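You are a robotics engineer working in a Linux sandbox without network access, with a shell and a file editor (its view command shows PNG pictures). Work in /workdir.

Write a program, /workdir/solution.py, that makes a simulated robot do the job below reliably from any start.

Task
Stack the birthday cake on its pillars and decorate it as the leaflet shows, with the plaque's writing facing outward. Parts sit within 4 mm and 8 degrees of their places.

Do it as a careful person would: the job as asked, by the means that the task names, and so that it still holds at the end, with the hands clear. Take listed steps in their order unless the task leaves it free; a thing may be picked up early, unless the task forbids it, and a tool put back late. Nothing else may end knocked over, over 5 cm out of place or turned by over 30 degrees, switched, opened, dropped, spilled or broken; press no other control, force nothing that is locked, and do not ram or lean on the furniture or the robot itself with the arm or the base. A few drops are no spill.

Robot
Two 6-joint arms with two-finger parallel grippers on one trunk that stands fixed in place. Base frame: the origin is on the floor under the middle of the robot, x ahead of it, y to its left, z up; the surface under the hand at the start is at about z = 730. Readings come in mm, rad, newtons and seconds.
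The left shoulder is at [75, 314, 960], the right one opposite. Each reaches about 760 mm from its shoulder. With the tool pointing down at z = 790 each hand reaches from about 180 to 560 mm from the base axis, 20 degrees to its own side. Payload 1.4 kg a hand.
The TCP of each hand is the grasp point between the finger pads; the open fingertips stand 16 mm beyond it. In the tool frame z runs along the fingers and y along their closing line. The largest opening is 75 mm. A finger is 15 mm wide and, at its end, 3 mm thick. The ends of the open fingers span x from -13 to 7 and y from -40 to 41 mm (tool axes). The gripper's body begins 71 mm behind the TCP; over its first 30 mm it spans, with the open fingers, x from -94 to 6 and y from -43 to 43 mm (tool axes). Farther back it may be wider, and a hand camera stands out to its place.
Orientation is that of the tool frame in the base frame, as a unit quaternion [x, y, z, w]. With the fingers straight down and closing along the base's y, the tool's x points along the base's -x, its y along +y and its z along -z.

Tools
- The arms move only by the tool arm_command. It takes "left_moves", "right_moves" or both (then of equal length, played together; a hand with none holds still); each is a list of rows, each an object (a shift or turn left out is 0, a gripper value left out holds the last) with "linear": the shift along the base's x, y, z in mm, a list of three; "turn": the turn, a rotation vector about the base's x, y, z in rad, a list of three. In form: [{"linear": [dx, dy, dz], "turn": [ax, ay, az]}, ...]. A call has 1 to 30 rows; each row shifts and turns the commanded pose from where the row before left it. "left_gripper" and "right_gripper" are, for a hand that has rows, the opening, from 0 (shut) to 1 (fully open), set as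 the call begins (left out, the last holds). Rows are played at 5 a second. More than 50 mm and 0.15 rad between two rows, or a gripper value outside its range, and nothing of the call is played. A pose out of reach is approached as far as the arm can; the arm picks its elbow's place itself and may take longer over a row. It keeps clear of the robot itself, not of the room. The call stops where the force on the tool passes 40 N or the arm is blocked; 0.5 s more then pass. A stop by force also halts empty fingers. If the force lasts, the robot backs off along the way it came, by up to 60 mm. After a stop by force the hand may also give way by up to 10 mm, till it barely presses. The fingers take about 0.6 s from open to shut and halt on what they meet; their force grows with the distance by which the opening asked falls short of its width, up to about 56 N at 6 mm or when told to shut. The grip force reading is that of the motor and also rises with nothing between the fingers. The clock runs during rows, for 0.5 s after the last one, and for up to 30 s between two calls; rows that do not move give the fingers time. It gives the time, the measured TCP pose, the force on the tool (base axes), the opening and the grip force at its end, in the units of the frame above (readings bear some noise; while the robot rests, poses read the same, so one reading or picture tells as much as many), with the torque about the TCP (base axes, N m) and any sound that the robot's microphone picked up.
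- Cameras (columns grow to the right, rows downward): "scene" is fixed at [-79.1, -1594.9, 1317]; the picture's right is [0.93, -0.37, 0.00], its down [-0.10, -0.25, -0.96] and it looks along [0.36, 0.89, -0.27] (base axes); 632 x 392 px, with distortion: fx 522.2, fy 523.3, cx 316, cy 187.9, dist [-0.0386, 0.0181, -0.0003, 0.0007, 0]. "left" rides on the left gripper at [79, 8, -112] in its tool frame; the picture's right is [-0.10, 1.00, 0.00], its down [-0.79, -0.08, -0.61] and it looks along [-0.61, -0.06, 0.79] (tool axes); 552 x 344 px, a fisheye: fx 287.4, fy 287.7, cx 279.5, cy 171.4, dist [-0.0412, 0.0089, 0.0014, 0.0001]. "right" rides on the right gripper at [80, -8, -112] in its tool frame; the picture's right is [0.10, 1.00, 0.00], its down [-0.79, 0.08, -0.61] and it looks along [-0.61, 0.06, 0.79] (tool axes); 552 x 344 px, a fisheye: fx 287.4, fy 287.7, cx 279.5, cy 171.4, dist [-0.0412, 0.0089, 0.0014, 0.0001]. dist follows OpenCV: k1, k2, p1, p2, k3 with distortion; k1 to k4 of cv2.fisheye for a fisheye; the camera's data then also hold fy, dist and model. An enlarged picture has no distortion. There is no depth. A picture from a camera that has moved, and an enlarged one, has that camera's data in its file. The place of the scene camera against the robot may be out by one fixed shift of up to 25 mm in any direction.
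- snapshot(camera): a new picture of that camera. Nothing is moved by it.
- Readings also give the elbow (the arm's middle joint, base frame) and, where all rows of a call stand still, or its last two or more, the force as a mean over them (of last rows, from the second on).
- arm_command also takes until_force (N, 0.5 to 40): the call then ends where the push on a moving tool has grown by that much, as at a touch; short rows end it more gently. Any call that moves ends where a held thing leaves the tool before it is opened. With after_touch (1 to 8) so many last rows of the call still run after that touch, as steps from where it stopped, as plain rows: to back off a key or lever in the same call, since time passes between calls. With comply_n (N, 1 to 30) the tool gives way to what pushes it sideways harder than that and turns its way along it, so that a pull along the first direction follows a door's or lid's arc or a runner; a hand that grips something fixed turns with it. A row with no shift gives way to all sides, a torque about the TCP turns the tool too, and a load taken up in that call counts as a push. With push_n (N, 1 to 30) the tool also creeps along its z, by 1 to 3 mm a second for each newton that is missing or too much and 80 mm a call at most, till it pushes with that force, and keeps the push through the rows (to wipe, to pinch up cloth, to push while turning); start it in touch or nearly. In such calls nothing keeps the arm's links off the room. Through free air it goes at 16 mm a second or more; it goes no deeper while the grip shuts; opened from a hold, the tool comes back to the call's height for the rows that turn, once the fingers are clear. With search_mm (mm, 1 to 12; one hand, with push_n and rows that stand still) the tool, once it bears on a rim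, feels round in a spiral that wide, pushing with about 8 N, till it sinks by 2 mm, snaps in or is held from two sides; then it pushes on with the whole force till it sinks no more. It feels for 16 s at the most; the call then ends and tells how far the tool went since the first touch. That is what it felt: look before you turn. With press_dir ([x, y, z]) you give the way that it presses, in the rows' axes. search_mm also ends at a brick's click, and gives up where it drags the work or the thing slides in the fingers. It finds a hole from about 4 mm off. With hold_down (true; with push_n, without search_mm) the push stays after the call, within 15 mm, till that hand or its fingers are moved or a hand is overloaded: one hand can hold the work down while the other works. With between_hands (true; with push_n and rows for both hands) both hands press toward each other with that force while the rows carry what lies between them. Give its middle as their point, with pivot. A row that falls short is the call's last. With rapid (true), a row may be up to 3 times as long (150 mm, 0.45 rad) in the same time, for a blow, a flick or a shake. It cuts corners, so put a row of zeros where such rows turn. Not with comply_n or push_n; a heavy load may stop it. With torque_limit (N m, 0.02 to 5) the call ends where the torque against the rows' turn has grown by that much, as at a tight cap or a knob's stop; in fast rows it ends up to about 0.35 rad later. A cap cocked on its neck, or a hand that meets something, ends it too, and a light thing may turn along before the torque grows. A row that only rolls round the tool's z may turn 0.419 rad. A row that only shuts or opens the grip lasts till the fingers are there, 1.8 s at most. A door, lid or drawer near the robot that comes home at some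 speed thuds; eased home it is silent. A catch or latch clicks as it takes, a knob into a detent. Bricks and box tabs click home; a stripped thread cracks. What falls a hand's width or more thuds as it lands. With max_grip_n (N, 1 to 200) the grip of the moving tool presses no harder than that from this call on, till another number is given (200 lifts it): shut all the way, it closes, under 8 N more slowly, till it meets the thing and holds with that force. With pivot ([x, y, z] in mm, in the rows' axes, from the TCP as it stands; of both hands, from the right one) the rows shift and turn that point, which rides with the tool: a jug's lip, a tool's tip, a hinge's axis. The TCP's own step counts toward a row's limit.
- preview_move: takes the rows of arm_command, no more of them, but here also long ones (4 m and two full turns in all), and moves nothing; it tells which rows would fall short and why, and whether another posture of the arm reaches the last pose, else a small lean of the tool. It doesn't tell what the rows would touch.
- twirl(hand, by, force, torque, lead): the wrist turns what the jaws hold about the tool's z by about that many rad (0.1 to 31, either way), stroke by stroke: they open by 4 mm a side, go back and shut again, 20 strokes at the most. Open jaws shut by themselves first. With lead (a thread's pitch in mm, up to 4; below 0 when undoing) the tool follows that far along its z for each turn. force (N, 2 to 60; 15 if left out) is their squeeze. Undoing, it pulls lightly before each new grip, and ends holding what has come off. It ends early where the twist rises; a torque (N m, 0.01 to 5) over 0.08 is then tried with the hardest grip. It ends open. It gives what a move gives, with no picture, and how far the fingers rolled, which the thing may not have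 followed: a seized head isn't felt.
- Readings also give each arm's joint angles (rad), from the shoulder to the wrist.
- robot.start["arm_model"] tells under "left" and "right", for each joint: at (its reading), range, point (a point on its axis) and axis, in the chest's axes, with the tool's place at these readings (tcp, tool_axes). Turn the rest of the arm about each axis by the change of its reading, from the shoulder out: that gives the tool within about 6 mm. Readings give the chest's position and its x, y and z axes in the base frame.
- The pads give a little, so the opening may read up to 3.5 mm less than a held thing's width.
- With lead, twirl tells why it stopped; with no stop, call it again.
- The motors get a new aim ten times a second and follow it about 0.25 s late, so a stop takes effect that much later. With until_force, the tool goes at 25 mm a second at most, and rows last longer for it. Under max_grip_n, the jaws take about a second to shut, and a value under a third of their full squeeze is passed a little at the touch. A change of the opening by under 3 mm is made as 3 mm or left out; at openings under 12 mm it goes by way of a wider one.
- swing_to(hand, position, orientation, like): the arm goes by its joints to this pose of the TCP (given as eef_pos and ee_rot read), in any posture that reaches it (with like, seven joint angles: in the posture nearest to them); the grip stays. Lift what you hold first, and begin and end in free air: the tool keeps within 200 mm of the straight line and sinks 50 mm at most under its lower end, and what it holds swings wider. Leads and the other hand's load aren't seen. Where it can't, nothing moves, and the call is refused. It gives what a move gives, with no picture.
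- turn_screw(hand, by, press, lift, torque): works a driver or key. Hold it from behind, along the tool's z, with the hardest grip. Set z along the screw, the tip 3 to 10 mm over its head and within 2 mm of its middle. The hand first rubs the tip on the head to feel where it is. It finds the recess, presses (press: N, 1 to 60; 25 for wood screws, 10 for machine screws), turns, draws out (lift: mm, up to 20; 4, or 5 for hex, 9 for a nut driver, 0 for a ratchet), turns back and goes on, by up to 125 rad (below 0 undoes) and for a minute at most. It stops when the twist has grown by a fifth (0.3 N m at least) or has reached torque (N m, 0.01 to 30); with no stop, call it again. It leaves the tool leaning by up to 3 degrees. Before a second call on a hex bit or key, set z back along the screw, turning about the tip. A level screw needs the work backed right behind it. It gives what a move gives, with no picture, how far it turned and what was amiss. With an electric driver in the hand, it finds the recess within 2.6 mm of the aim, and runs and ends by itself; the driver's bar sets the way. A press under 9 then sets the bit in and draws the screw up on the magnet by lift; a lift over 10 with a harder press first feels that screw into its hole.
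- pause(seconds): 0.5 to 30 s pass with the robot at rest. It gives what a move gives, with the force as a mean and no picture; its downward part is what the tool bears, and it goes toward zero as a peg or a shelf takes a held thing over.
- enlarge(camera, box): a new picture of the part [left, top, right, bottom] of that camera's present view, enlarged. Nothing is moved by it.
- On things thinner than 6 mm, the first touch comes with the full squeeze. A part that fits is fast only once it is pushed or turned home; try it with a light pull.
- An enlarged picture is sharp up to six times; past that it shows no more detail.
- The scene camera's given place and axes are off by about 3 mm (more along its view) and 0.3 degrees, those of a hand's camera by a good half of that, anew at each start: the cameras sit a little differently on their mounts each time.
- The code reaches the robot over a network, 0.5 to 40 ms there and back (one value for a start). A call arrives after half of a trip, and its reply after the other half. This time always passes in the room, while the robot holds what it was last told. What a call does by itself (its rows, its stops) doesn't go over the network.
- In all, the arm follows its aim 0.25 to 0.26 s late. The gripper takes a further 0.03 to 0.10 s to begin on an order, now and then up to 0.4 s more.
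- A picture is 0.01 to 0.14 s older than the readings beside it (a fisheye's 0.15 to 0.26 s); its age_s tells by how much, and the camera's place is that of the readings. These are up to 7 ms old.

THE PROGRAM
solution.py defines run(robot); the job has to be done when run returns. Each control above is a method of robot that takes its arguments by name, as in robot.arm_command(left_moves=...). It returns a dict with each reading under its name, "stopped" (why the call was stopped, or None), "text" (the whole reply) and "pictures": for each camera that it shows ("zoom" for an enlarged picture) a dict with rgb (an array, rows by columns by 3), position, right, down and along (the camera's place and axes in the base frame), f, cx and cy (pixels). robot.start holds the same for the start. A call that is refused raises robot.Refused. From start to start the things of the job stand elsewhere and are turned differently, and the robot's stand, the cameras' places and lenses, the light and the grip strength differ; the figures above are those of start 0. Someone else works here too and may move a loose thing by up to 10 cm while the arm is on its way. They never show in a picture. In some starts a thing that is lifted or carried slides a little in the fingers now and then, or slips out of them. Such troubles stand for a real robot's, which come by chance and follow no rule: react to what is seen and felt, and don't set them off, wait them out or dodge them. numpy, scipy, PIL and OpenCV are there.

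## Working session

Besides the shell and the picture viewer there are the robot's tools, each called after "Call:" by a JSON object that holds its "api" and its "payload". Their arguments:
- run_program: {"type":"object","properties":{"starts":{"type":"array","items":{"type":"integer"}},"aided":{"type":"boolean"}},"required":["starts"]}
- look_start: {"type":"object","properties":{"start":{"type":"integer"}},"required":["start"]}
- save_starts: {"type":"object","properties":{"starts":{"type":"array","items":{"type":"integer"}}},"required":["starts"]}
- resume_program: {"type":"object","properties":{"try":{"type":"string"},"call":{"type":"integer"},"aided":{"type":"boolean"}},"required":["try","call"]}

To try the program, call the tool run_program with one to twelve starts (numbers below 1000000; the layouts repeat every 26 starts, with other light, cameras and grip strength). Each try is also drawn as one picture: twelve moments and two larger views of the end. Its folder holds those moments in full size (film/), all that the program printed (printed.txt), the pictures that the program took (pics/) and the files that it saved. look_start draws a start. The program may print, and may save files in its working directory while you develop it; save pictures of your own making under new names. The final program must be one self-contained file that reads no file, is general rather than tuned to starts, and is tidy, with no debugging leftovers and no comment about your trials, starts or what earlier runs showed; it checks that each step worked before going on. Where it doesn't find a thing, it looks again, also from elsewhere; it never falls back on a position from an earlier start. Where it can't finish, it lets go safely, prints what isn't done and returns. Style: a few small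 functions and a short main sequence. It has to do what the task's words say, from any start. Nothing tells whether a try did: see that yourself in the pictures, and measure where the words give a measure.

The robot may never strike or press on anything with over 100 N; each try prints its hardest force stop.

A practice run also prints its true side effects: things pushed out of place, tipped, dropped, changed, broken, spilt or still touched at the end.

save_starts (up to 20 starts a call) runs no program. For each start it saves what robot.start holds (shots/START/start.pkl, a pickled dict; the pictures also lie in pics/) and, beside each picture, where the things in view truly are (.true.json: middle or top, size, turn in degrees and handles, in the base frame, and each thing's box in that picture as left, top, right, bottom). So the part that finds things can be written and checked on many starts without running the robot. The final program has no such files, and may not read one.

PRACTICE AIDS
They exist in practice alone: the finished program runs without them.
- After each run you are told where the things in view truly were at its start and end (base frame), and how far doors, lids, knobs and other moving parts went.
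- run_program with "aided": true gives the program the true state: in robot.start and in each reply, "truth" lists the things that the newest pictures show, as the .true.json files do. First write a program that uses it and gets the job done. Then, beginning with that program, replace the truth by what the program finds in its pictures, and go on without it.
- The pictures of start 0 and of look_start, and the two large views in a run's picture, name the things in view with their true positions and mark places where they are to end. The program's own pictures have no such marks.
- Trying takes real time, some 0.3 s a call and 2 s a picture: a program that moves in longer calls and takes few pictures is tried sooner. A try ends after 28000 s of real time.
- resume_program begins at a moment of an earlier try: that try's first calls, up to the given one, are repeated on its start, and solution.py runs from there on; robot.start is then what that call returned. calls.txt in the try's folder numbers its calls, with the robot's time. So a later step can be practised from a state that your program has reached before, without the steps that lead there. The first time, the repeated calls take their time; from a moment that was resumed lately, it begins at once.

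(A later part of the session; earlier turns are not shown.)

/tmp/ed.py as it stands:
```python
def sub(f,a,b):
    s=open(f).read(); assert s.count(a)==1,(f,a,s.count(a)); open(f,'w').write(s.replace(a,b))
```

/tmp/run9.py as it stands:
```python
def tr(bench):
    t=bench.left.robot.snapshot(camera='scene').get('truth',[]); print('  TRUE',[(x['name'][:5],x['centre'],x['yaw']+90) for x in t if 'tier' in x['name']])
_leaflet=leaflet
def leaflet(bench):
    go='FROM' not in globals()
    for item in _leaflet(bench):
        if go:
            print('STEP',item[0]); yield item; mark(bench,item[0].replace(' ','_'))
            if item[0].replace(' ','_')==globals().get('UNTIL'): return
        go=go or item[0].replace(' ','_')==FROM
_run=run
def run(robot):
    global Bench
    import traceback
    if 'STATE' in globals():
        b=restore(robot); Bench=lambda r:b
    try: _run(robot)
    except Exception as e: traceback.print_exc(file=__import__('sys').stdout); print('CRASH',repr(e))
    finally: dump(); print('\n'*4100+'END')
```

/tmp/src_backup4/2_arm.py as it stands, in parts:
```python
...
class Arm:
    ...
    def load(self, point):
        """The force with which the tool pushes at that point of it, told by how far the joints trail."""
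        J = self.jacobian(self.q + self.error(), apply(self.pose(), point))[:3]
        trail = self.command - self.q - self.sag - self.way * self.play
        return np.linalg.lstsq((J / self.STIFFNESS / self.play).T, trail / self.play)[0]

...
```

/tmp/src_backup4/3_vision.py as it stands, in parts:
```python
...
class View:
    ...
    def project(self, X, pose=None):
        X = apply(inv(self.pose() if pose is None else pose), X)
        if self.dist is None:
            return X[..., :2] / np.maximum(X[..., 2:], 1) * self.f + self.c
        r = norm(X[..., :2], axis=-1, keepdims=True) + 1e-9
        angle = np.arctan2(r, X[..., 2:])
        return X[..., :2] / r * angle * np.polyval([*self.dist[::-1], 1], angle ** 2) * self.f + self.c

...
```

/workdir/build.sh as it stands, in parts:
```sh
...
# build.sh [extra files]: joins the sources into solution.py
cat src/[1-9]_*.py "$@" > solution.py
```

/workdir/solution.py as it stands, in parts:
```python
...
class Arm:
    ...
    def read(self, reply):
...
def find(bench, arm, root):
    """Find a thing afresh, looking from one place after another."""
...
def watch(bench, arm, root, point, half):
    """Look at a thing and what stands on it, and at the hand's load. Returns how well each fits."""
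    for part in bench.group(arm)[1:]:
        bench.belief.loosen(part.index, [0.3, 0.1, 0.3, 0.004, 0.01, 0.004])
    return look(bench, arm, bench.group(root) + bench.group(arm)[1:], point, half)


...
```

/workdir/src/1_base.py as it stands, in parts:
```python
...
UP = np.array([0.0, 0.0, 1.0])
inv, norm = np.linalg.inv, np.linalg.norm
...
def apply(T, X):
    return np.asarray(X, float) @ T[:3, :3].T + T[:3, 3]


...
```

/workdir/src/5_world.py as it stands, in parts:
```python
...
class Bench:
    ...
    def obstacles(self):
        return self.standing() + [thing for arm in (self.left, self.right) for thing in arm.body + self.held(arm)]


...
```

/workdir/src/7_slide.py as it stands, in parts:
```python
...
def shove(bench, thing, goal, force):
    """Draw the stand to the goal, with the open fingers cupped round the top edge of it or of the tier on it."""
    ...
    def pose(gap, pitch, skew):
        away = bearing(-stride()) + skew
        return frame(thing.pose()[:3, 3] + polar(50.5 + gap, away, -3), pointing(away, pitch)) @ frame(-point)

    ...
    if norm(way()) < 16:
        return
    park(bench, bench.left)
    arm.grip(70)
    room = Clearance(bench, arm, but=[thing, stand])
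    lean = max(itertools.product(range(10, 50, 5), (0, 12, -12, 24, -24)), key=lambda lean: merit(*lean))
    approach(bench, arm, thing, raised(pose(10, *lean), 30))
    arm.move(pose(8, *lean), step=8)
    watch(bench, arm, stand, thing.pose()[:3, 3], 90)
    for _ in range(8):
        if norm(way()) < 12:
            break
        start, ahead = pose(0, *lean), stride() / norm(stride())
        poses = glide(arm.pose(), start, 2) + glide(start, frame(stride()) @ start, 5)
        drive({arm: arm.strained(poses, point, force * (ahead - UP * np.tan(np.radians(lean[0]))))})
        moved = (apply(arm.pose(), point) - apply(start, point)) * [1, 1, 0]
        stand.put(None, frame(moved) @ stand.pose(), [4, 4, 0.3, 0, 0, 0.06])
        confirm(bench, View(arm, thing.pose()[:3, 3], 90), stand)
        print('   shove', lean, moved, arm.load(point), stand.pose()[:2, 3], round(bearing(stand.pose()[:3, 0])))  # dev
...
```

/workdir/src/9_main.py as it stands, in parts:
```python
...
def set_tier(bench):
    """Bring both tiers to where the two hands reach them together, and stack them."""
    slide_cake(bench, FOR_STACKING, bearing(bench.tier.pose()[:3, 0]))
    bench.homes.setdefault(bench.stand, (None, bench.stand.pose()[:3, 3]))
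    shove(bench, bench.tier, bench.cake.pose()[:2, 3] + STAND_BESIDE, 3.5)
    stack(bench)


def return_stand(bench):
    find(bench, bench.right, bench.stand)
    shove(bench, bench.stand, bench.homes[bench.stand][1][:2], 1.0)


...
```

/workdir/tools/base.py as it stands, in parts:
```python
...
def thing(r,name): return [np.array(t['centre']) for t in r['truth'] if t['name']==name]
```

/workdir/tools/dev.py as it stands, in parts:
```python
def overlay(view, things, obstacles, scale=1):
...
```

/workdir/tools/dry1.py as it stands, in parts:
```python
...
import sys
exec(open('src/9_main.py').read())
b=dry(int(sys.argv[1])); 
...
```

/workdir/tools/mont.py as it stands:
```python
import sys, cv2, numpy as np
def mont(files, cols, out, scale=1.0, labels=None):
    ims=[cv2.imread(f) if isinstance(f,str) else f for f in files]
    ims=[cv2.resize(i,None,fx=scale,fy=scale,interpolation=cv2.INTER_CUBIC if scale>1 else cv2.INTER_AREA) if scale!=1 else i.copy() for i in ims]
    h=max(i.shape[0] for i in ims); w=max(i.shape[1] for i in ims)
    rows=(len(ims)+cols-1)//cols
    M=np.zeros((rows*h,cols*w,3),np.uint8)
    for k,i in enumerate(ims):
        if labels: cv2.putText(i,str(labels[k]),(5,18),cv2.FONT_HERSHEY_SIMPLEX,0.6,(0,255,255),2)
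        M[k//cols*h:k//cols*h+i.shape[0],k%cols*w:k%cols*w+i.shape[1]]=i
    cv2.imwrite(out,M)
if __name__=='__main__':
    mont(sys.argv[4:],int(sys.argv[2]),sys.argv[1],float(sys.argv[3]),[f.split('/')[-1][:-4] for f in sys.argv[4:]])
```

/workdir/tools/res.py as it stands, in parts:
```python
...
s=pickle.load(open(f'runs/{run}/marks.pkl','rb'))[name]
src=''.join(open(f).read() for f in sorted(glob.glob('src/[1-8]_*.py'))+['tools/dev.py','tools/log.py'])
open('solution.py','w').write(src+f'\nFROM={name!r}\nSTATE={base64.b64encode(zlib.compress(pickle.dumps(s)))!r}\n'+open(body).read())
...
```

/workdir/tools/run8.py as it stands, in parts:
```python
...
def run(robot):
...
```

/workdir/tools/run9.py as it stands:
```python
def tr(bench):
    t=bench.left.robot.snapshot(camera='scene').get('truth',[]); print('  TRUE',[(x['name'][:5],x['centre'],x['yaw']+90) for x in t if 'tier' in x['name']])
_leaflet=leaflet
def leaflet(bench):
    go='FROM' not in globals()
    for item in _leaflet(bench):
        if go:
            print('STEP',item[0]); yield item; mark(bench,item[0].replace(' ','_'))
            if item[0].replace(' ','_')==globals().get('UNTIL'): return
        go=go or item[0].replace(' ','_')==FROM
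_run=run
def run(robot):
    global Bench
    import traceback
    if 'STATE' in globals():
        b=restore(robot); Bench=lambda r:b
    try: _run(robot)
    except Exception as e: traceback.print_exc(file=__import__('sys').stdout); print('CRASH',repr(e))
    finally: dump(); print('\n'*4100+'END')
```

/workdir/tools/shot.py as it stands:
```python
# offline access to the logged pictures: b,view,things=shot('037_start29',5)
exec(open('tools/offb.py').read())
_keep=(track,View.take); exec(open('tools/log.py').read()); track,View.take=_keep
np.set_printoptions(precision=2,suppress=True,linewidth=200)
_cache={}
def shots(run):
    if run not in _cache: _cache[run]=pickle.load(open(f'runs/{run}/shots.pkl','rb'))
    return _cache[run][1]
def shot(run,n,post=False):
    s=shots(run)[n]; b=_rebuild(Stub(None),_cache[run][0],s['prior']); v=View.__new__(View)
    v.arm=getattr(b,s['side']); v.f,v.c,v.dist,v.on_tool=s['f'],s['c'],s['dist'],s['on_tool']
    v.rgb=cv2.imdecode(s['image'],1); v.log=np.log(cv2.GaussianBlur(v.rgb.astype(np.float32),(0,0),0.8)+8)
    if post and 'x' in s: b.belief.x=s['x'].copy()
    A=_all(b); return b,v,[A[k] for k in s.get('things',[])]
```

```bash
cd /workdir; grep -n "TROUBLE\|Not done\|CRASH\|shove\|Error" /tmp/dry18.txt | cut -c1-150 | head -30; tail -2 /tmp/dry18.txt; python3 - <<'EOF'
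exec(open('/tmp/ed.py').read())
sub('src/9_main.py','''    bench.homes.setdefault(bench.stand, (None, bench.stand.pose()[:3, 3]))
''','')
sub('src/9_main.py','''    find(bench, bench.right, bench.stand)
    shove(bench, bench.stand, bench.homes[bench.stand][1][:2], 1.0)
''','''    if bench.stand in bench.homes:
        find(bench, bench.right, bench.stand)
        shove(bench, bench.stand, bench.homes[bench.stand][1][:2], 1.0)
''')
sub('src/7_slide.py','''    watch(bench, arm, stand, thing.pose()[:3, 3], 90)
''','''    watch(bench, arm, stand, thing.pose()[:3, 3], 90)
    bench.homes.setdefault(stand, (None, stand.pose()[:3, 3]))
''')
sub('tools/res.py',"src/[1-8]_*.py","src/[1-9]_*.py")
EOF
./build.sh tools/dev.py tools/log.py tools/run9.py; python3 -m pyflakes solution.py 2>/dev/null | head
```

```text
101:   shove (10, 24) [32.92 50.17 -0.  ] [-0.   -0.29 -0.01] [ 448.92 -241.83] -4
102:   shove (10, 24) [35.63 48.17 -0.  ] [ 0.03 -0.27 -0.01] [ 484.55 -193.66] -4
103:   shove (10, 24) [30.31 51.78 -0.  ] [ 0.05 -0.23 -0.01] [ 514.86 -141.88] -4
175:   shove (25, 0) [-30.5  -51.97  -0.  ] [-0.02  0.08 -0.  ] [ 484.36 -193.85] -4
176:   shove (25, 0) [-34.33 -49.21  -0.  ] [-0.02  0.1  -0.  ] [ 450.03 -243.06] -4
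177:   shove (25, 0) [-34.06 -48.91  -0.  ] [-0.01  0.11 -0.  ] [ 415.97 -291.97] -4
END
77.81230092048645 1045.700000000001
```

Call:
{"api": "run_program", "payload": {"starts": [57,70,8,76]}}

```text
start 57: the program ran to its end; ended at 1799 s after 875 calls; force stops 0; side effects: none; picture: runs/044_start57/film.png
truly, at the start (base frame, mm): large cake tier middle [603.0, -34.0, 775.0], turned -95.0 degrees; small cake tier middle [535.0, -290.0, 807.0], turned -90.0 degrees; pink sugar rose middle [473.0, 415.0, 760.0], turned -88.0 degrees; yellow sugar rose middle [475.0, 363.0, 760.0], turned -88.0 degrees; pink sugar rose middle [476.0, 311.0, 760.0], turned -88.0 degrees; yellow sugar rose middle [478.0, 259.0, 760.0], turned -88.0 degrees; yellow sugar rose middle [479.0, 207.0, 760.0], turned -88.0 degrees; pink sugar rose middle [524.0, 417.0, 760.0], turned -88.0 degrees; yellow sugar rose middle [526.0, 365.0, 760.0], turned -88.0 degrees; pink sugar rose middle [527.0, 313.0, 760.0], turned -88.0 degrees; gold crown middle [529.0, 261.0, 765.0], turned -88.0 degrees; blue candle middle [530.0, 209.0, 782.0], turned -88.0 degrees; blue candle middle [575.0, 418.0, 782.0], turned -88.0 degrees; blue candle middle [577.0, 366.0, 782.0], turned -88.0 degrees; blue candle middle [578.0, 314.0, 782.0], turned -88.0 degrees; blue candle middle [580.0, 262.0, 782.0], turned -88.0 degrees
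truly, at the end (base frame, mm): large cake tier middle [324.0, -60.0, 775.0], turned -93.0 degrees; small cake tier middle [323.0, -59.0, 904.0], turned -93.0 degrees; yellow sugar rose middle [413.0, -33.0, 818.0], turned -92.0 degrees; pink sugar rose middle [367.0, -144.0, 818.0], turned -145.0 degrees; yellow sugar rose middle [410.0, -97.0, 818.0], turned -98.0 degrees; yellow sugar rose middle [303.0, -152.0, 818.0], turned -134.0 degrees; pink sugar rose middle [255.0, 3.0, 818.0], turned -170.0 degrees; yellow sugar rose middle [312.0, 32.0, 818.0], turned 160.0 degrees; pink sugar rose middle [249.0, -118.0, 818.0], turned 132.0 degrees; gold crown middle [324.0, -60.0, 944.0], turned -138.0 degrees; blue candle middle [343.0, -97.0, 961.0], turned -99.0 degrees; blue candle middle [304.0, -22.0, 961.0], turned -141.0 degrees; blue candle middle [346.0, -24.0, 961.0], turned -145.0 degrees; blue candle middle [366.0, -62.0, 961.0], turned -143.0 degrees; blue candle middle [301.0, -95.0, 961.0], turned -112.0 degrees; blue candle middle [282.0, -58.0, 961.0], turned -148.0 degrees









































































































































































































































































































































































































































































































































































































































































































































































































































































































































































































































































































































































































































































































































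






















































































































































































































































































































































































































































































































































































































































































































































































































































































































































































































































































































































































































































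END

start 70: the program ran to its end; ended at 2269 s after 1104 calls; force stops 0; side effects: none; picture: runs/044_start70/film.png
truly, at the start (base frame, mm): large cake tier middle [586.0, -26.0, 775.0], turned -87.0 degrees; small cake tier middle [416.0, -292.0, 807.0], turned -94.0 degrees; pink sugar rose middle [398.0, 382.0, 760.0], turned -67.0 degrees; yellow sugar rose middle [418.0, 334.0, 760.0], turned -67.0 degrees; pink sugar rose middle [439.0, 287.0, 760.0], turned -67.0 degrees; yellow sugar rose middle [459.0, 239.0, 760.0], turned -67.0 degrees; yellow sugar rose middle [480.0, 191.0, 760.0], turned -67.0 degrees; pink sugar rose middle [444.0, 402.0, 760.0], turned -67.0 degrees; yellow sugar rose middle [465.0, 354.0, 760.0], turned -67.0 degrees; pink sugar rose middle [485.0, 307.0, 760.0], turned -67.0 degrees; gold crown middle [506.0, 259.0, 765.0], turned -67.0 degrees; blue candle middle [526.0, 211.0, 782.0], turned -67.0 degrees; blue candle middle [491.0, 422.0, 782.0], turned -67.0 degrees; blue candle middle [512.0, 375.0, 782.0], turned -67.0 degrees; blue candle middle [532.0, 327.0, 782.0], turned -67.0 degrees; blue candle middle [553.0, 279.0, 782.0], turned -67.0 degrees
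truly, at the end (base frame, mm): large cake tier middle [307.0, -68.0, 775.0], turned -102.0 degrees; small cake tier middle [308.0, -69.0, 904.0], turned -102.0 degrees; pink sugar rose middle [336.0, -158.0, 818.0], turned -143.0 degrees; yellow sugar rose middle [386.0, -118.0, 818.0], turned -98.0 degrees; pink sugar rose middle [370.0, 1.0, 818.0], turned -126.0 degrees; yellow sugar rose middle [400.0, -56.0, 818.0], turned -62.0 degrees; yellow sugar rose middle [311.0, 25.0, 818.0], turned -161.0 degrees; pink sugar rose middle [224.0, -112.0, 818.0], turned 146.0 degrees; yellow sugar rose middle [272.0, -155.0, 818.0], turned -143.0 degrees; pink sugar rose middle [250.0, 6.0, 818.0], turned -114.0 degrees; gold crown middle [308.0, -68.0, 944.0], turned -135.0 degrees; blue candle middle [526.0, 211.0, 782.0], turned -82.0 degrees; blue candle middle [321.0, -108.0, 961.0], turned -109.0 degrees; blue candle middle [349.0, -77.0, 961.0], turned -123.0 degrees; blue candle middle [280.0, -100.0, 961.0], turned -119.0 degrees; blue candle middle [295.0, -29.0, 961.0], turned -128.0 degrees

































































































































































































































































































































































































































































































































































































































































































































































































































































































































































































































































































































































































































































































































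






























































































































































































































































































































































































































































































































































































































































































































































































































































































































































































































































































































































































































































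END

start 8: the program ran to its end; ended at 2593 s after 1286 calls; force stops 0; side effects: none; picture: runs/044_start8/film.png
truly, at the start (base frame, mm): large cake tier middle [590.0, -30.0, 775.0], turned -86.0 degrees; small cake tier middle [526.0, -300.0, 807.0], turned -88.0 degrees; pink sugar rose middle [482.0, 399.0, 760.0], turned -103.0 degrees; yellow sugar rose middle [471.0, 349.0, 760.0], turned -103.0 degrees; pink sugar rose middle [459.0, 298.0, 760.0], turned -103.0 degrees; yellow sugar rose middle [447.0, 247.0, 760.0], turned -103.0 degrees; yellow sugar rose middle [436.0, 197.0, 760.0], turned -103.0 degrees; pink sugar rose middle [532.0, 388.0, 760.0], turned -103.0 degrees; yellow sugar rose middle [520.0, 337.0, 760.0], turned -103.0 degrees; pink sugar rose middle [509.0, 287.0, 760.0], turned -103.0 degrees; gold crown middle [497.0, 236.0, 765.0], turned -103.0 degrees; blue candle middle [485.0, 185.0, 782.0], turned -103.0 degrees; blue candle middle [582.0, 376.0, 782.0], turned -103.0 degrees; blue candle middle [570.0, 326.0, 782.0], turned -103.0 degrees; blue candle middle [558.0, 275.0, 782.0], turned -103.0 degrees; blue candle middle [547.0, 224.0, 782.0], turned -103.0 degrees
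truly, at the end (base frame, mm): large cake tier middle [321.0, -62.0, 775.0], turned -92.0 degrees; small cake tier middle [320.0, -62.0, 904.0], turned -92.0 degrees; pink sugar rose middle [371.0, 17.0, 818.0], turned -156.0 degrees; yellow sugar rose middle [301.0, -155.0, 818.0], turned -155.0 degrees; pink sugar rose middle [365.0, -146.0, 818.0], turned -158.0 degrees; yellow sugar rose middle [410.0, -34.0, 818.0], turned -93.0 degrees; yellow sugar rose middle [408.0, -98.0, 818.0], turned -104.0 degrees; pink sugar rose middle [251.0, 0.0, 818.0], turned -125.0 degrees; yellow sugar rose middle [308.0, 31.0, 818.0], turned 163.0 degrees; pink sugar rose middle [247.0, -120.0, 818.0], turned 135.0 degrees; gold crown middle [481.0, 287.0, 776.0], turned 87.0 degrees; blue candle middle [450.0, 195.0, 769.0], turned -111.0 degrees; blue candle middle [581.0, 377.0, 782.0], turned -103.0 degrees; blue candle middle [301.0, -25.0, 961.0], turned -162.0 degrees; blue candle middle [279.0, -61.0, 961.0], turned -168.0 degrees; blue candle middle [491.0, 235.0, 769.0], turned 48.0 degrees








































































































































































































































































































































































































































































































































































































































































































































































































































































































































































































































































































































































































































































































































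























































































































































































































































































































































































































































































































































































































































































































































































































































































































































































































































































































































































































































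END

start 76: the program ran to its end; ended at 2749 s after 1365 calls; force stops 0; side effects: none; picture: runs/044_start76/film.png
truly, at the start (base frame, mm): large cake tier middle [671.0, -29.0, 775.0], turned -91.0 degrees; small cake tier middle [513.0, -284.0, 807.0], turned -95.0 degrees; pink sugar rose middle [407.0, 359.0, 760.0], turned -68.0 degrees; yellow sugar rose middle [426.0, 310.0, 760.0], turned -68.0 degrees; pink sugar rose middle [446.0, 262.0, 760.0], turned -68.0 degrees; yellow sugar rose middle [465.0, 214.0, 760.0], turned -68.0 degrees; yellow sugar rose middle [485.0, 165.0, 760.0], turned -68.0 degrees; pink sugar rose middle [454.0, 378.0, 760.0], turned -68.0 degrees; yellow sugar rose middle [474.0, 329.0, 760.0], turned -68.0 degrees; pink sugar rose middle [493.0, 281.0, 760.0], turned -68.0 degrees; gold crown middle [513.0, 233.0, 765.0], turned -68.0 degrees; blue candle middle [532.0, 184.0, 782.0], turned -68.0 degrees; blue candle middle [502.0, 396.0, 782.0], turned -68.0 degrees; blue candle middle [521.0, 348.0, 782.0], turned -68.0 degrees; blue candle middle [541.0, 300.0, 782.0], turned -68.0 degrees; blue candle middle [560.0, 252.0, 782.0], turned -68.0 degrees
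truly, at the end (base frame, mm): large cake tier middle [320.0, -65.0, 775.0], turned -91.0 degrees; small cake tier middle [320.0, -65.0, 904.0], turned -92.0 degrees; pink sugar rose middle [365.0, -147.0, 818.0], turned -138.0 degrees; yellow sugar rose middle [409.0, -35.0, 818.0], turned -62.0 degrees; pink sugar rose middle [369.0, 15.0, 818.0], turned -111.0 degrees; yellow sugar rose middle [302.0, -157.0, 818.0], turned -108.0 degrees; yellow sugar rose middle [484.0, 166.0, 760.0], turned -68.0 degrees; pink sugar rose middle [247.0, -124.0, 818.0], turned 149.0 degrees; yellow sugar rose middle [306.0, 28.0, 818.0], turned -174.0 degrees; pink sugar rose middle [250.0, -3.0, 818.0], turned -102.0 degrees; gold crown middle [520.0, 233.0, 776.0], turned -95.0 degrees; blue candle middle [278.0, -64.0, 961.0], turned -117.0 degrees; blue candle middle [456.0, 387.0, 769.0], turned -83.0 degrees; blue candle middle [473.0, 353.0, 769.0], turned -102.0 degrees; blue candle middle [342.0, -29.0, 961.0], turned -119.0 degrees; blue candle middle [300.0, -28.0, 961.0], turned -109.0 degrees





































































































































































































































































































































































































































































































































































































































































































































































































































































































































































































































































































































































































































































































































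


























































































































































































































































































































































































































































































































































































































































































































































































































































































































































































































































































































































































































































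END
```

```bash
cd /workdir; for s in 57 70 8 76; do echo == $s; grep -n "TROUBLE\|Not done\|CRASH" runs/044_start$s/printed.txt | sed 's/:.*TROUBLE/ T/' | cut -c1-150 | awk '{n=$1; $1=""; if($0!=p) printf "\n%s%s", n, $0; else printf " +"; p=$0}' | head -24; echo; done
```

```text
== 57

== 70

15 T Moved('the large tier is not where it was') +
129 T Unreachable('there is no way to bring the plaque to its place')
217 T Trouble('the candle does not find its hole') + + + + + +
242:Not done: candle 4: the candle does not find its hole
248 T Trouble('the candle does not find its hole') + + + + + + + + +
289:Not done: candle 5: the candle does not find its hole
293 T Trouble('the candle does not find its hole')
== 8

126 T Trouble('the plaque does not find its hole')
176 T Trouble('the crown does not find its hole') + + + + + +
204:Not done: the crown: the crown does not find its hole
212 T Trouble('the crown does not go home') +
224 T Trouble('the crown or its hole is not where it should be')
232 T Trouble('the candle does not find its hole') + + + + + +
258:Not done: candle 1: the candle does not find its hole
262 T Trouble('the candle does not find its hole') + + + + + + + + +
312:Not done: candle 3: the candle does not find its hole
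316 T Trouble('the candle does not find its hole') + + + + + + + + +
358:Not done: candle 4: the candle does not find its hole
362 T Trouble('the candle does not find its hole')
== 76

9 T Trouble('the pillar does not find its hole')
95 T Trouble('the yellow rose does not find its hole') + + + + + +
122:Not done: yellow rose 1: the yellow rose does not find its hole
207 T Trouble('the crown does not find its hole') + + + + + +
235:Not done: the crown: the crown does not find its hole
242 T Trouble('the crown does not go home')
248 T Trouble('the crown does not find its hole') +
259 T Trouble('the candle does not find its hole') + + + + + +
284:Not done: candle 1: the candle does not find its hole
289 T Trouble('the candle does not find its hole') + + + + + + + + +
330:Not done: candle 2: the candle does not find its hole
335 T Trouble('the candle does not find its hole') + + + + + + + + +
376:Not done: candle 3: the candle does not find its hole
380 T Trouble('the candle does not find its hole')
```

```bash
cd /workdir; sed -n 209,232p runs/044_start70/printed.txt | cut -c1-240; echo; sed -n 168,186p runs/044_start8/printed.txt | cut -c1-240; echo; sed -n 88,104p runs/044_start76/printed.txt | cut -c1-240
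```

```text
   in [-1.1  1.  -2.9][ -1.5   0.9 -13.8][200] fits 0.7 0.98 seen [ -1.8   1.7 -14.2] [ 1.2 -1.1]   down [-1.8  1.   3.7]   pushed [-1.8  1.3 -6.9] [-0.4  0.9 -2.9]
[201]  left 0.78 [ 0.1 -0.1  2.3] [0.2 0.2 0. ]
MARK candle_3 1612.0
STEP candle 4
  choose candle [ 11.9  30.   -8.8 -50.7]
[202][203] fit 0.76[204] fit 0.78  grasp err [ 1.5 -0.2  2. ] width 6.7 cam [ 0.8 -2.6 -0.9]
[205][205][205][205][205][205][205]  refit [76. 67. 66. 54. 44. 60.] [-0.8 -0.8 -1.8 -0.2  3.1  0.1]
[206] fits 0.67 0.98   hover [-1.7 -0.7] 8.8 -> [-1.7 -0.8] 8.1
   in [-0.1 -0.7 -0.4][-0.  -1.3 -2.6] shaken [-0.1 -1.7 -3.2][207] fits 0.74 0.9 seen [-0.2 -2.8  2.2] [-1.4  0.8]TROUBLE Trouble('the candle does not find its hole')
  choose candle [ 11.9  34.1 -50.7 -50.7]
[208][208][208][208][208][208][208]  refit [64. 54. 48. 43. 30. 28.] [ 0.3 -0.  -1.4 -0.   2.1 -0.2]
[209] fits 0.63 0.98   hover [-1.9  0.2] 10.8 -> [-0.6 -0.4] 8.8
   in [ 1.  -0.9  0.5][ 1.5 -1.3 -2.1] shaken [ 0.2 -1.7 -2.4][210] fits 0.71 0.91 seen [ 2.3 -2.3  2.5] [-1.8  1.4]TROUBLE Trouble('the candle does not find its hole')
  choose candle [ 11.9  36.4 -50.6 -50.6]
[211][211][211][211][211][211][211]  refit [70. 59. 58. 60. 35. 30.] [ 0.1 -0.3 -0.4  0.1 -0.1 -0.5]
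[212] fits 0.66 0.98   hover [-0.1  0.7] 8.7 -> [-0.5  0.6] 7.9
   in [ 0.8 -0.4  1.8][ 1.5 -0.8 -1.8] shaken [ 1.8 -0.3 -2.3][213] fits 0.7 0.92 seen [ 2.3 -1.8  2.8] [-1.6  1.6]TROUBLE Trouble('the candle does not find its hole')
  choose candle [ 11.9  36.  -50.7 -50.7]
[214][214][214][214][214][214][214]  refit [78. 64. 61. 42. 41. 48.] [-0.1  0.3 -0.6 -0.  -0.3 -0.2]
[215] fits 0.7 0.98   hover [-0.1  1.1] 6.8 -> [-0.8  0.5] 7.2
   in [0.4 0.3 1.3][ 1.5 -0.4 -0.1] shaken [ 1.  -0.3 -0.7][216] fits 0.71 0.9 seen [ 1.7 -1.3  3.4] [-2.   1.3]TROUBLE Trouble('the candle does not find its hole')
  choose candle [ 11.9  35.6 -50.7 -50.7]
[217][217][217][217][217][217][217]  refit [74. 60. 56. 43. 33. 39.] [ 0.1 -0.1 -0.2  0.2  0.1 -0.5]
[218] fits 0.7 0.98   hover [ 0.3 -0.3] 9.4 -> [ 0.3 -0.3] 9.4

[158][159]  stacked [94. 91.] [ 0.1 -0.9 -0.6  0.   0.2 -0. ]
MARK the_small_tier 1257.2
STEP the crown
  choose crown [  9.8  30.  -23.  -54.3]
[160][161] fit 0.88[162] fit 0.79  grasp err [-0.9  0.1 -0.7] width 28.4 cam [ 0.7 -0.1 -1.9]
[163][163][163][163][163][163][163]  refit [82. 85. 64. 87. 32. 83.] [-4.1  0.1  5.6 -0.7 -2.7  0.6]
[164] fits 0.75 1.0   hover [ 0.1 -4.8] 15.8 -> [ 0.1 -0.6] 8.7
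[165] fits 0.69 0.99   hover [-0.3 -1.2] 7.6 -> [-0.1  0.2] 8.2
   in [-0.6 -0.1 -3.3][-1.1  0.3 -7.3][166] fits 0.74 0.96 seen [-0.6 -0.8 -2.9] [ 2.3 -0.2]TROUBLE Trouble('the crown does not find its hole')
  choose crown [ 10.7  28.4 -54.1 -54.1]
[167][167][167][167][167][167][167]  refit [98. 84. 78. 89. 36. 80.] [ 0.  -0.1  1.9 -0.2  6.   0. ]
[168] fits 0.68 1.0   hover [ 1.4 -1.9] 13.2 -> [ 1.1 -0.3] 8.3
[169] fits 0.74 1.0   hover [-0.1 -1.3] 8.6 -> [-0.  -0.2] 8.7
   in [-0.5 -0.4 -4. ][-0.3  1.4 -6.2] shaken [-2.2  1.1 -5.7][170] fits 0.8 0.95 seen [-0.8  1.  -3.6] [-0.4  1.1]TROUBLE Trouble('the crown does not find its hole')
  choose crown [ 10.9  33.8 -54.2 -54.2]
[171][171][171][171][171][171][171]  refit [91. 82. 72. 89. 29. 91.] [-0.1 -0.2  1.1  0.   2.5  0. ]
[172] fits 0.75 1.0   hover [ 0.8 -1.8] 12.1 -> [ 0.2 -0.3] 8.8
[173] fits 0.77 1.0   hover [ 0.8 -0.3] 8.8 -> [ 0.2 -1. ] 9.6
   in [-0.4 -0.4 -3.4][-1.6  1.7 -6.9][174] fits 0.86 0.95 seen [-1.8  1.  -4.1] [-0.4  1.2]TROUBLE Trouble('the crown does not find its hole')

[80]  left 0.99 [-0.  -0.2 -0.5] [ 1.5 -0.8  0. ]
MARK pink_rose_4 697.6
STEP yellow rose 1
  choose yellow rose [  7.6  20.    4.1 -60. ]
[81][82] fit 0.96[83] fit 0.99  grasp err [ 0.5 -0.2  0.5] width 29.6 cam [-2.6 -0.8  1.6]
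[84][84][84][84][84][84][84]  refit [99. 89. 84. 93. 73. 59.] [-1.6  0.2 -1.8 -0.8 -2.   0.3]
[85] fits 0.71 1.0   hover [-0.8 -1.8] 10.4 -> [ 0.2 -0.7] 9.7
   in [-0.9 -1.2 -1.4][ -1.7   2.2 -18.9][86] fits 0.76 0 seen [ -2.3   4.8 -20. ] [ 0.7 -2.9]TROUBLE Trouble('the yellow rose does not find its hole')
  choose yellow rose [  8.4  19.9 -59.8 -59.8]
[87][87][87][87][87][87][87]  refit [92. 82. 73. 93. 71. 56.] [-3.3 -0.2  2.9  0.2 -7.6 -0.3]
[88] fits 0.71 1.0   hover [1.2 3.3] 12.9 -> [-0.9  1.6] 8.1
[89] fits 0.73 0.92   hover [-0.5  0.5] 5.1 -> [-0.2  0.3] 3.9
   in [-0.2 -0.  -1.5][-1.7  1.2 -7.5][90] fits 0.77 0 seen [-2.2  4.7 -5.3] [ 0.9 -3.2]TROUBLE Trouble('the yellow rose does not find its hole')
  choose yellow rose [  5.6  15.7 -59.8 -59.8]
[91][91][91][91][91][91][91]  refit [98. 88. 88. 90. 85. 61.] [ 0.5  0.   0.6  0.5  1.3 -0.1]
[92] fits 0.78 1.0   hover [-1.  -0.1] 5.3 -> [-0.1 -0.1] 4.0
   in [-1.  -0.3 -2.2][-0.9  0.8 -4.7] shaken [-1.5  0.2 -4.4][93] fits 0.76 0.7 seen [ 0.1  1.1 -2.2] [ 0.1 -0.7]TROUBLE Trouble('the yellow rose does not find its hole')
```

```bash
cd /workdir; python3 tools/mont.py /tmp/m.png 3 0.85 runs/044_start70/ov_{206,207,213}.jpg runs/044_start8/ov_{165,166,170}.jpg runs/044_start76/ov_{085,086,090}.jpg
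```

```text
(no output)
```

View /tmp/m.png

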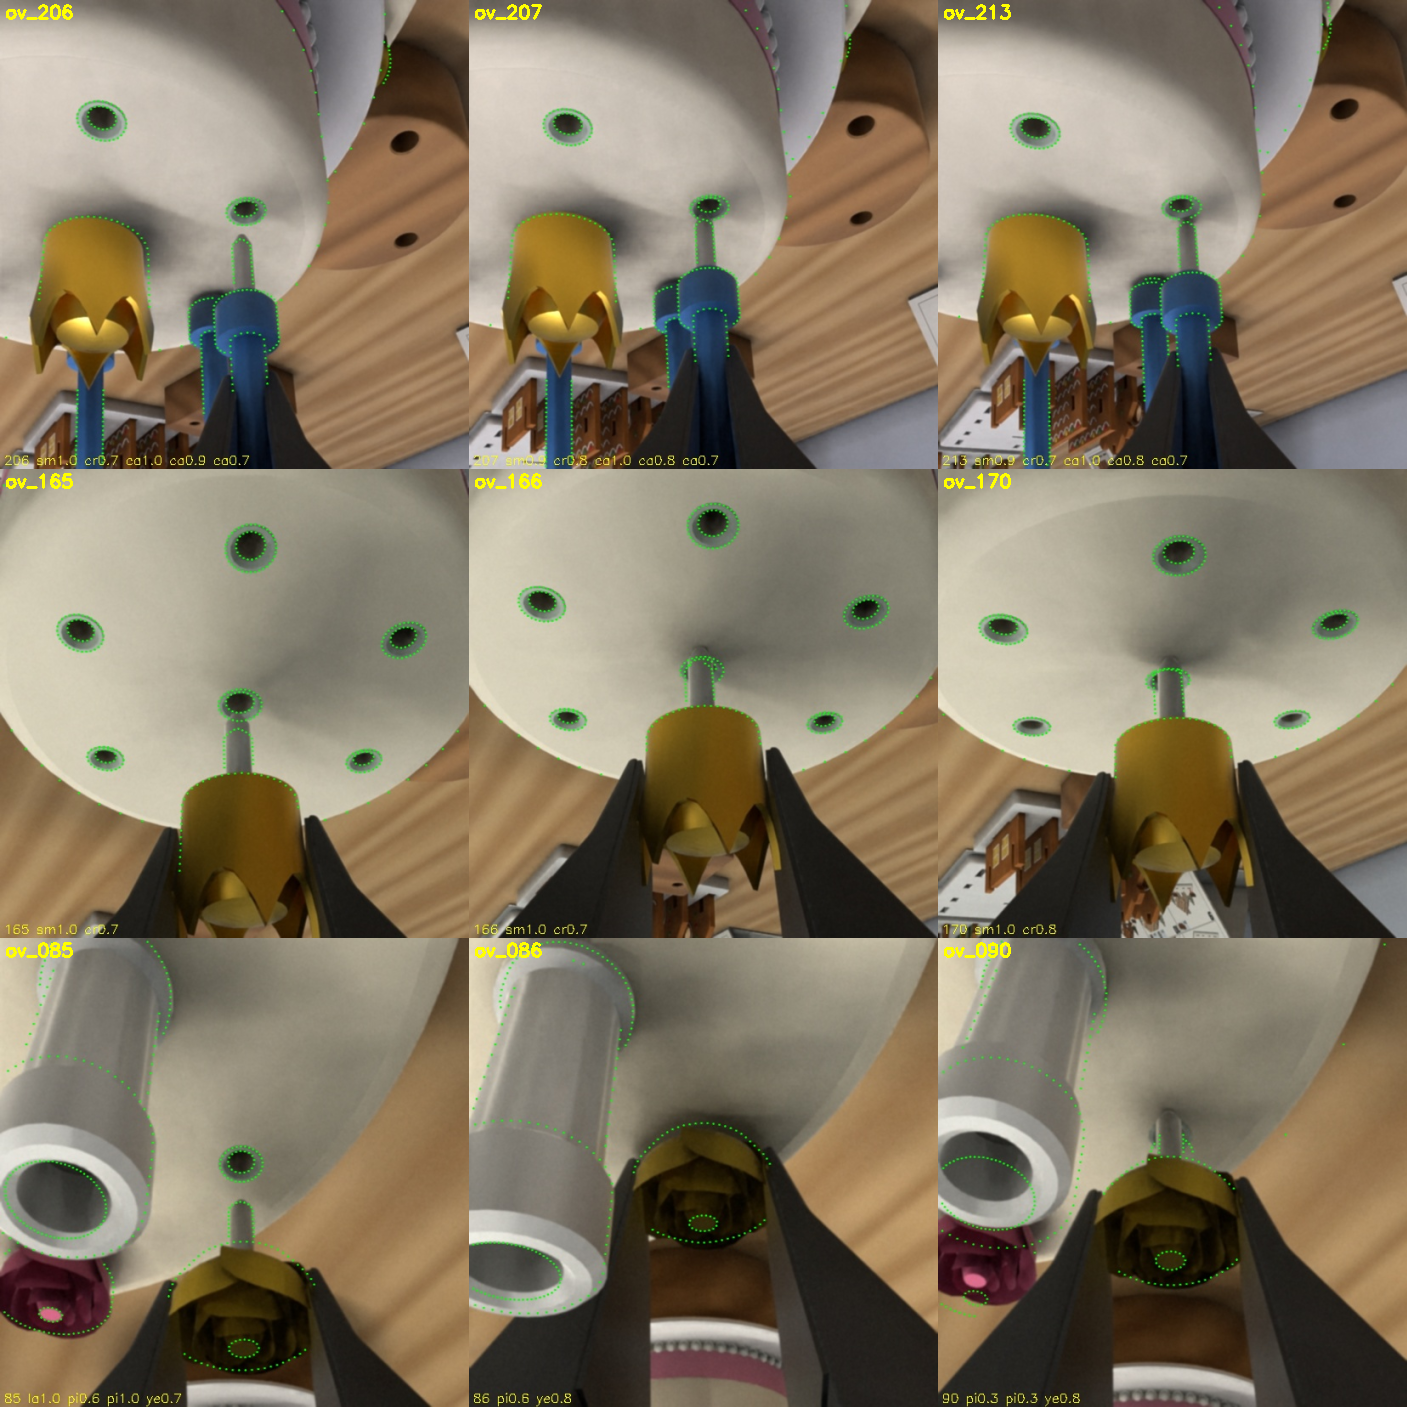

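```bash
cd /workdir; python3 - <<'EOF'
import json,glob
seen={}
for f in glob.glob('shots/*/pics/000_*.true.json'):
    for t in json.load(open(f))['things']:
        seen.setdefault(t['name'],t)
for k,t in seen.items(): print({a:b for a,b in t.items() if a not in('box',)})
EOF
cat > /tmp/v4.py <<'EOF'
exec(open('tools/shot.py').read())
files=[]
def crop(run,n,name,post=True,half=32,z=0):
    b,v,th=shot(run,n,post); t=[t for t in th if t.name==name][-1]
    c=v.project(apply(t.pose(),UP*z)); s=int(half*v.f[0]/norm(t.pose()[:3,3]-v.pose()[:3,3])); k=3
    im=overlay(v,[t],b.obstacles(),k); im=cv2.getRectSubPix(im,(2*s*k,2*s*k),tuple(map(float,(c+0.5)*k)))
    files.append(f'/tmp/pc_{len(files)}.png'); cv2.imwrite(files[-1],cv2.resize(im[::-1,::-1],(600,600),interpolation=cv2.INTER_AREA))
crop('044_start8',162,'crown',z=10); crop('044_start8',165,'crown',z=3)
crop('044_start70',201,'candle',z=25,half=40); crop('044_start70',206,'candle',z=5)
crop('044_start76',80,'pink rose',z=10); crop('044_start76',85,'yellow rose',z=0)
import subprocess; subprocess.run(['python3','tools/mont.py','/tmp/m.png','3','0.8']+files[0::2]+files[1::2])
EOF
python3 /tmp/v4.py
```

```text
{'name': 'large cake tier', 'centre': [610.0, -39.0, 775.0], 'size': [280.0, 280.0, 90.0], 'yaw': -87.0, 'tilt': 0, 'foot_top_z': [730.0, 820.0]}
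{'name': 'small cake tier', 'centre': [564.0, -293.0, 807.0], 'size': [168.0, 168.0, 74.0], 'yaw': -94.0, 'tilt': 0, 'foot_top_z': [770.0, 844.0]}
{'name': 'pink sugar rose', 'centre': [510.0, 382.0, 760.0], 'size': [32.0, 32.0, 44.0], 'yaw': -91.0, 'tilt': 0, 'foot_top_z': [738.0, 783.0]}
{'name': 'yellow sugar rose', 'centre': [509.0, 330.0, 760.0], 'size': [32.0, 32.0, 44.0], 'yaw': -91.0, 'tilt': 0, 'foot_top_z': [738.0, 783.0]}
{'name': 'gold crown', 'centre': [557.0, 224.0, 765.0], 'size': [31.0, 31.0, 55.0], 'yaw': -91.0, 'tilt': 0, 'foot_top_z': [738.0, 793.0]}
{'name': 'blue candle', 'centre': [556.0, 172.0, 782.0], 'size': [15.0, 15.0, 79.0], 'yaw': -91.0, 'tilt': 0, 'foot_top_z': [743.0, 822.0]}
```

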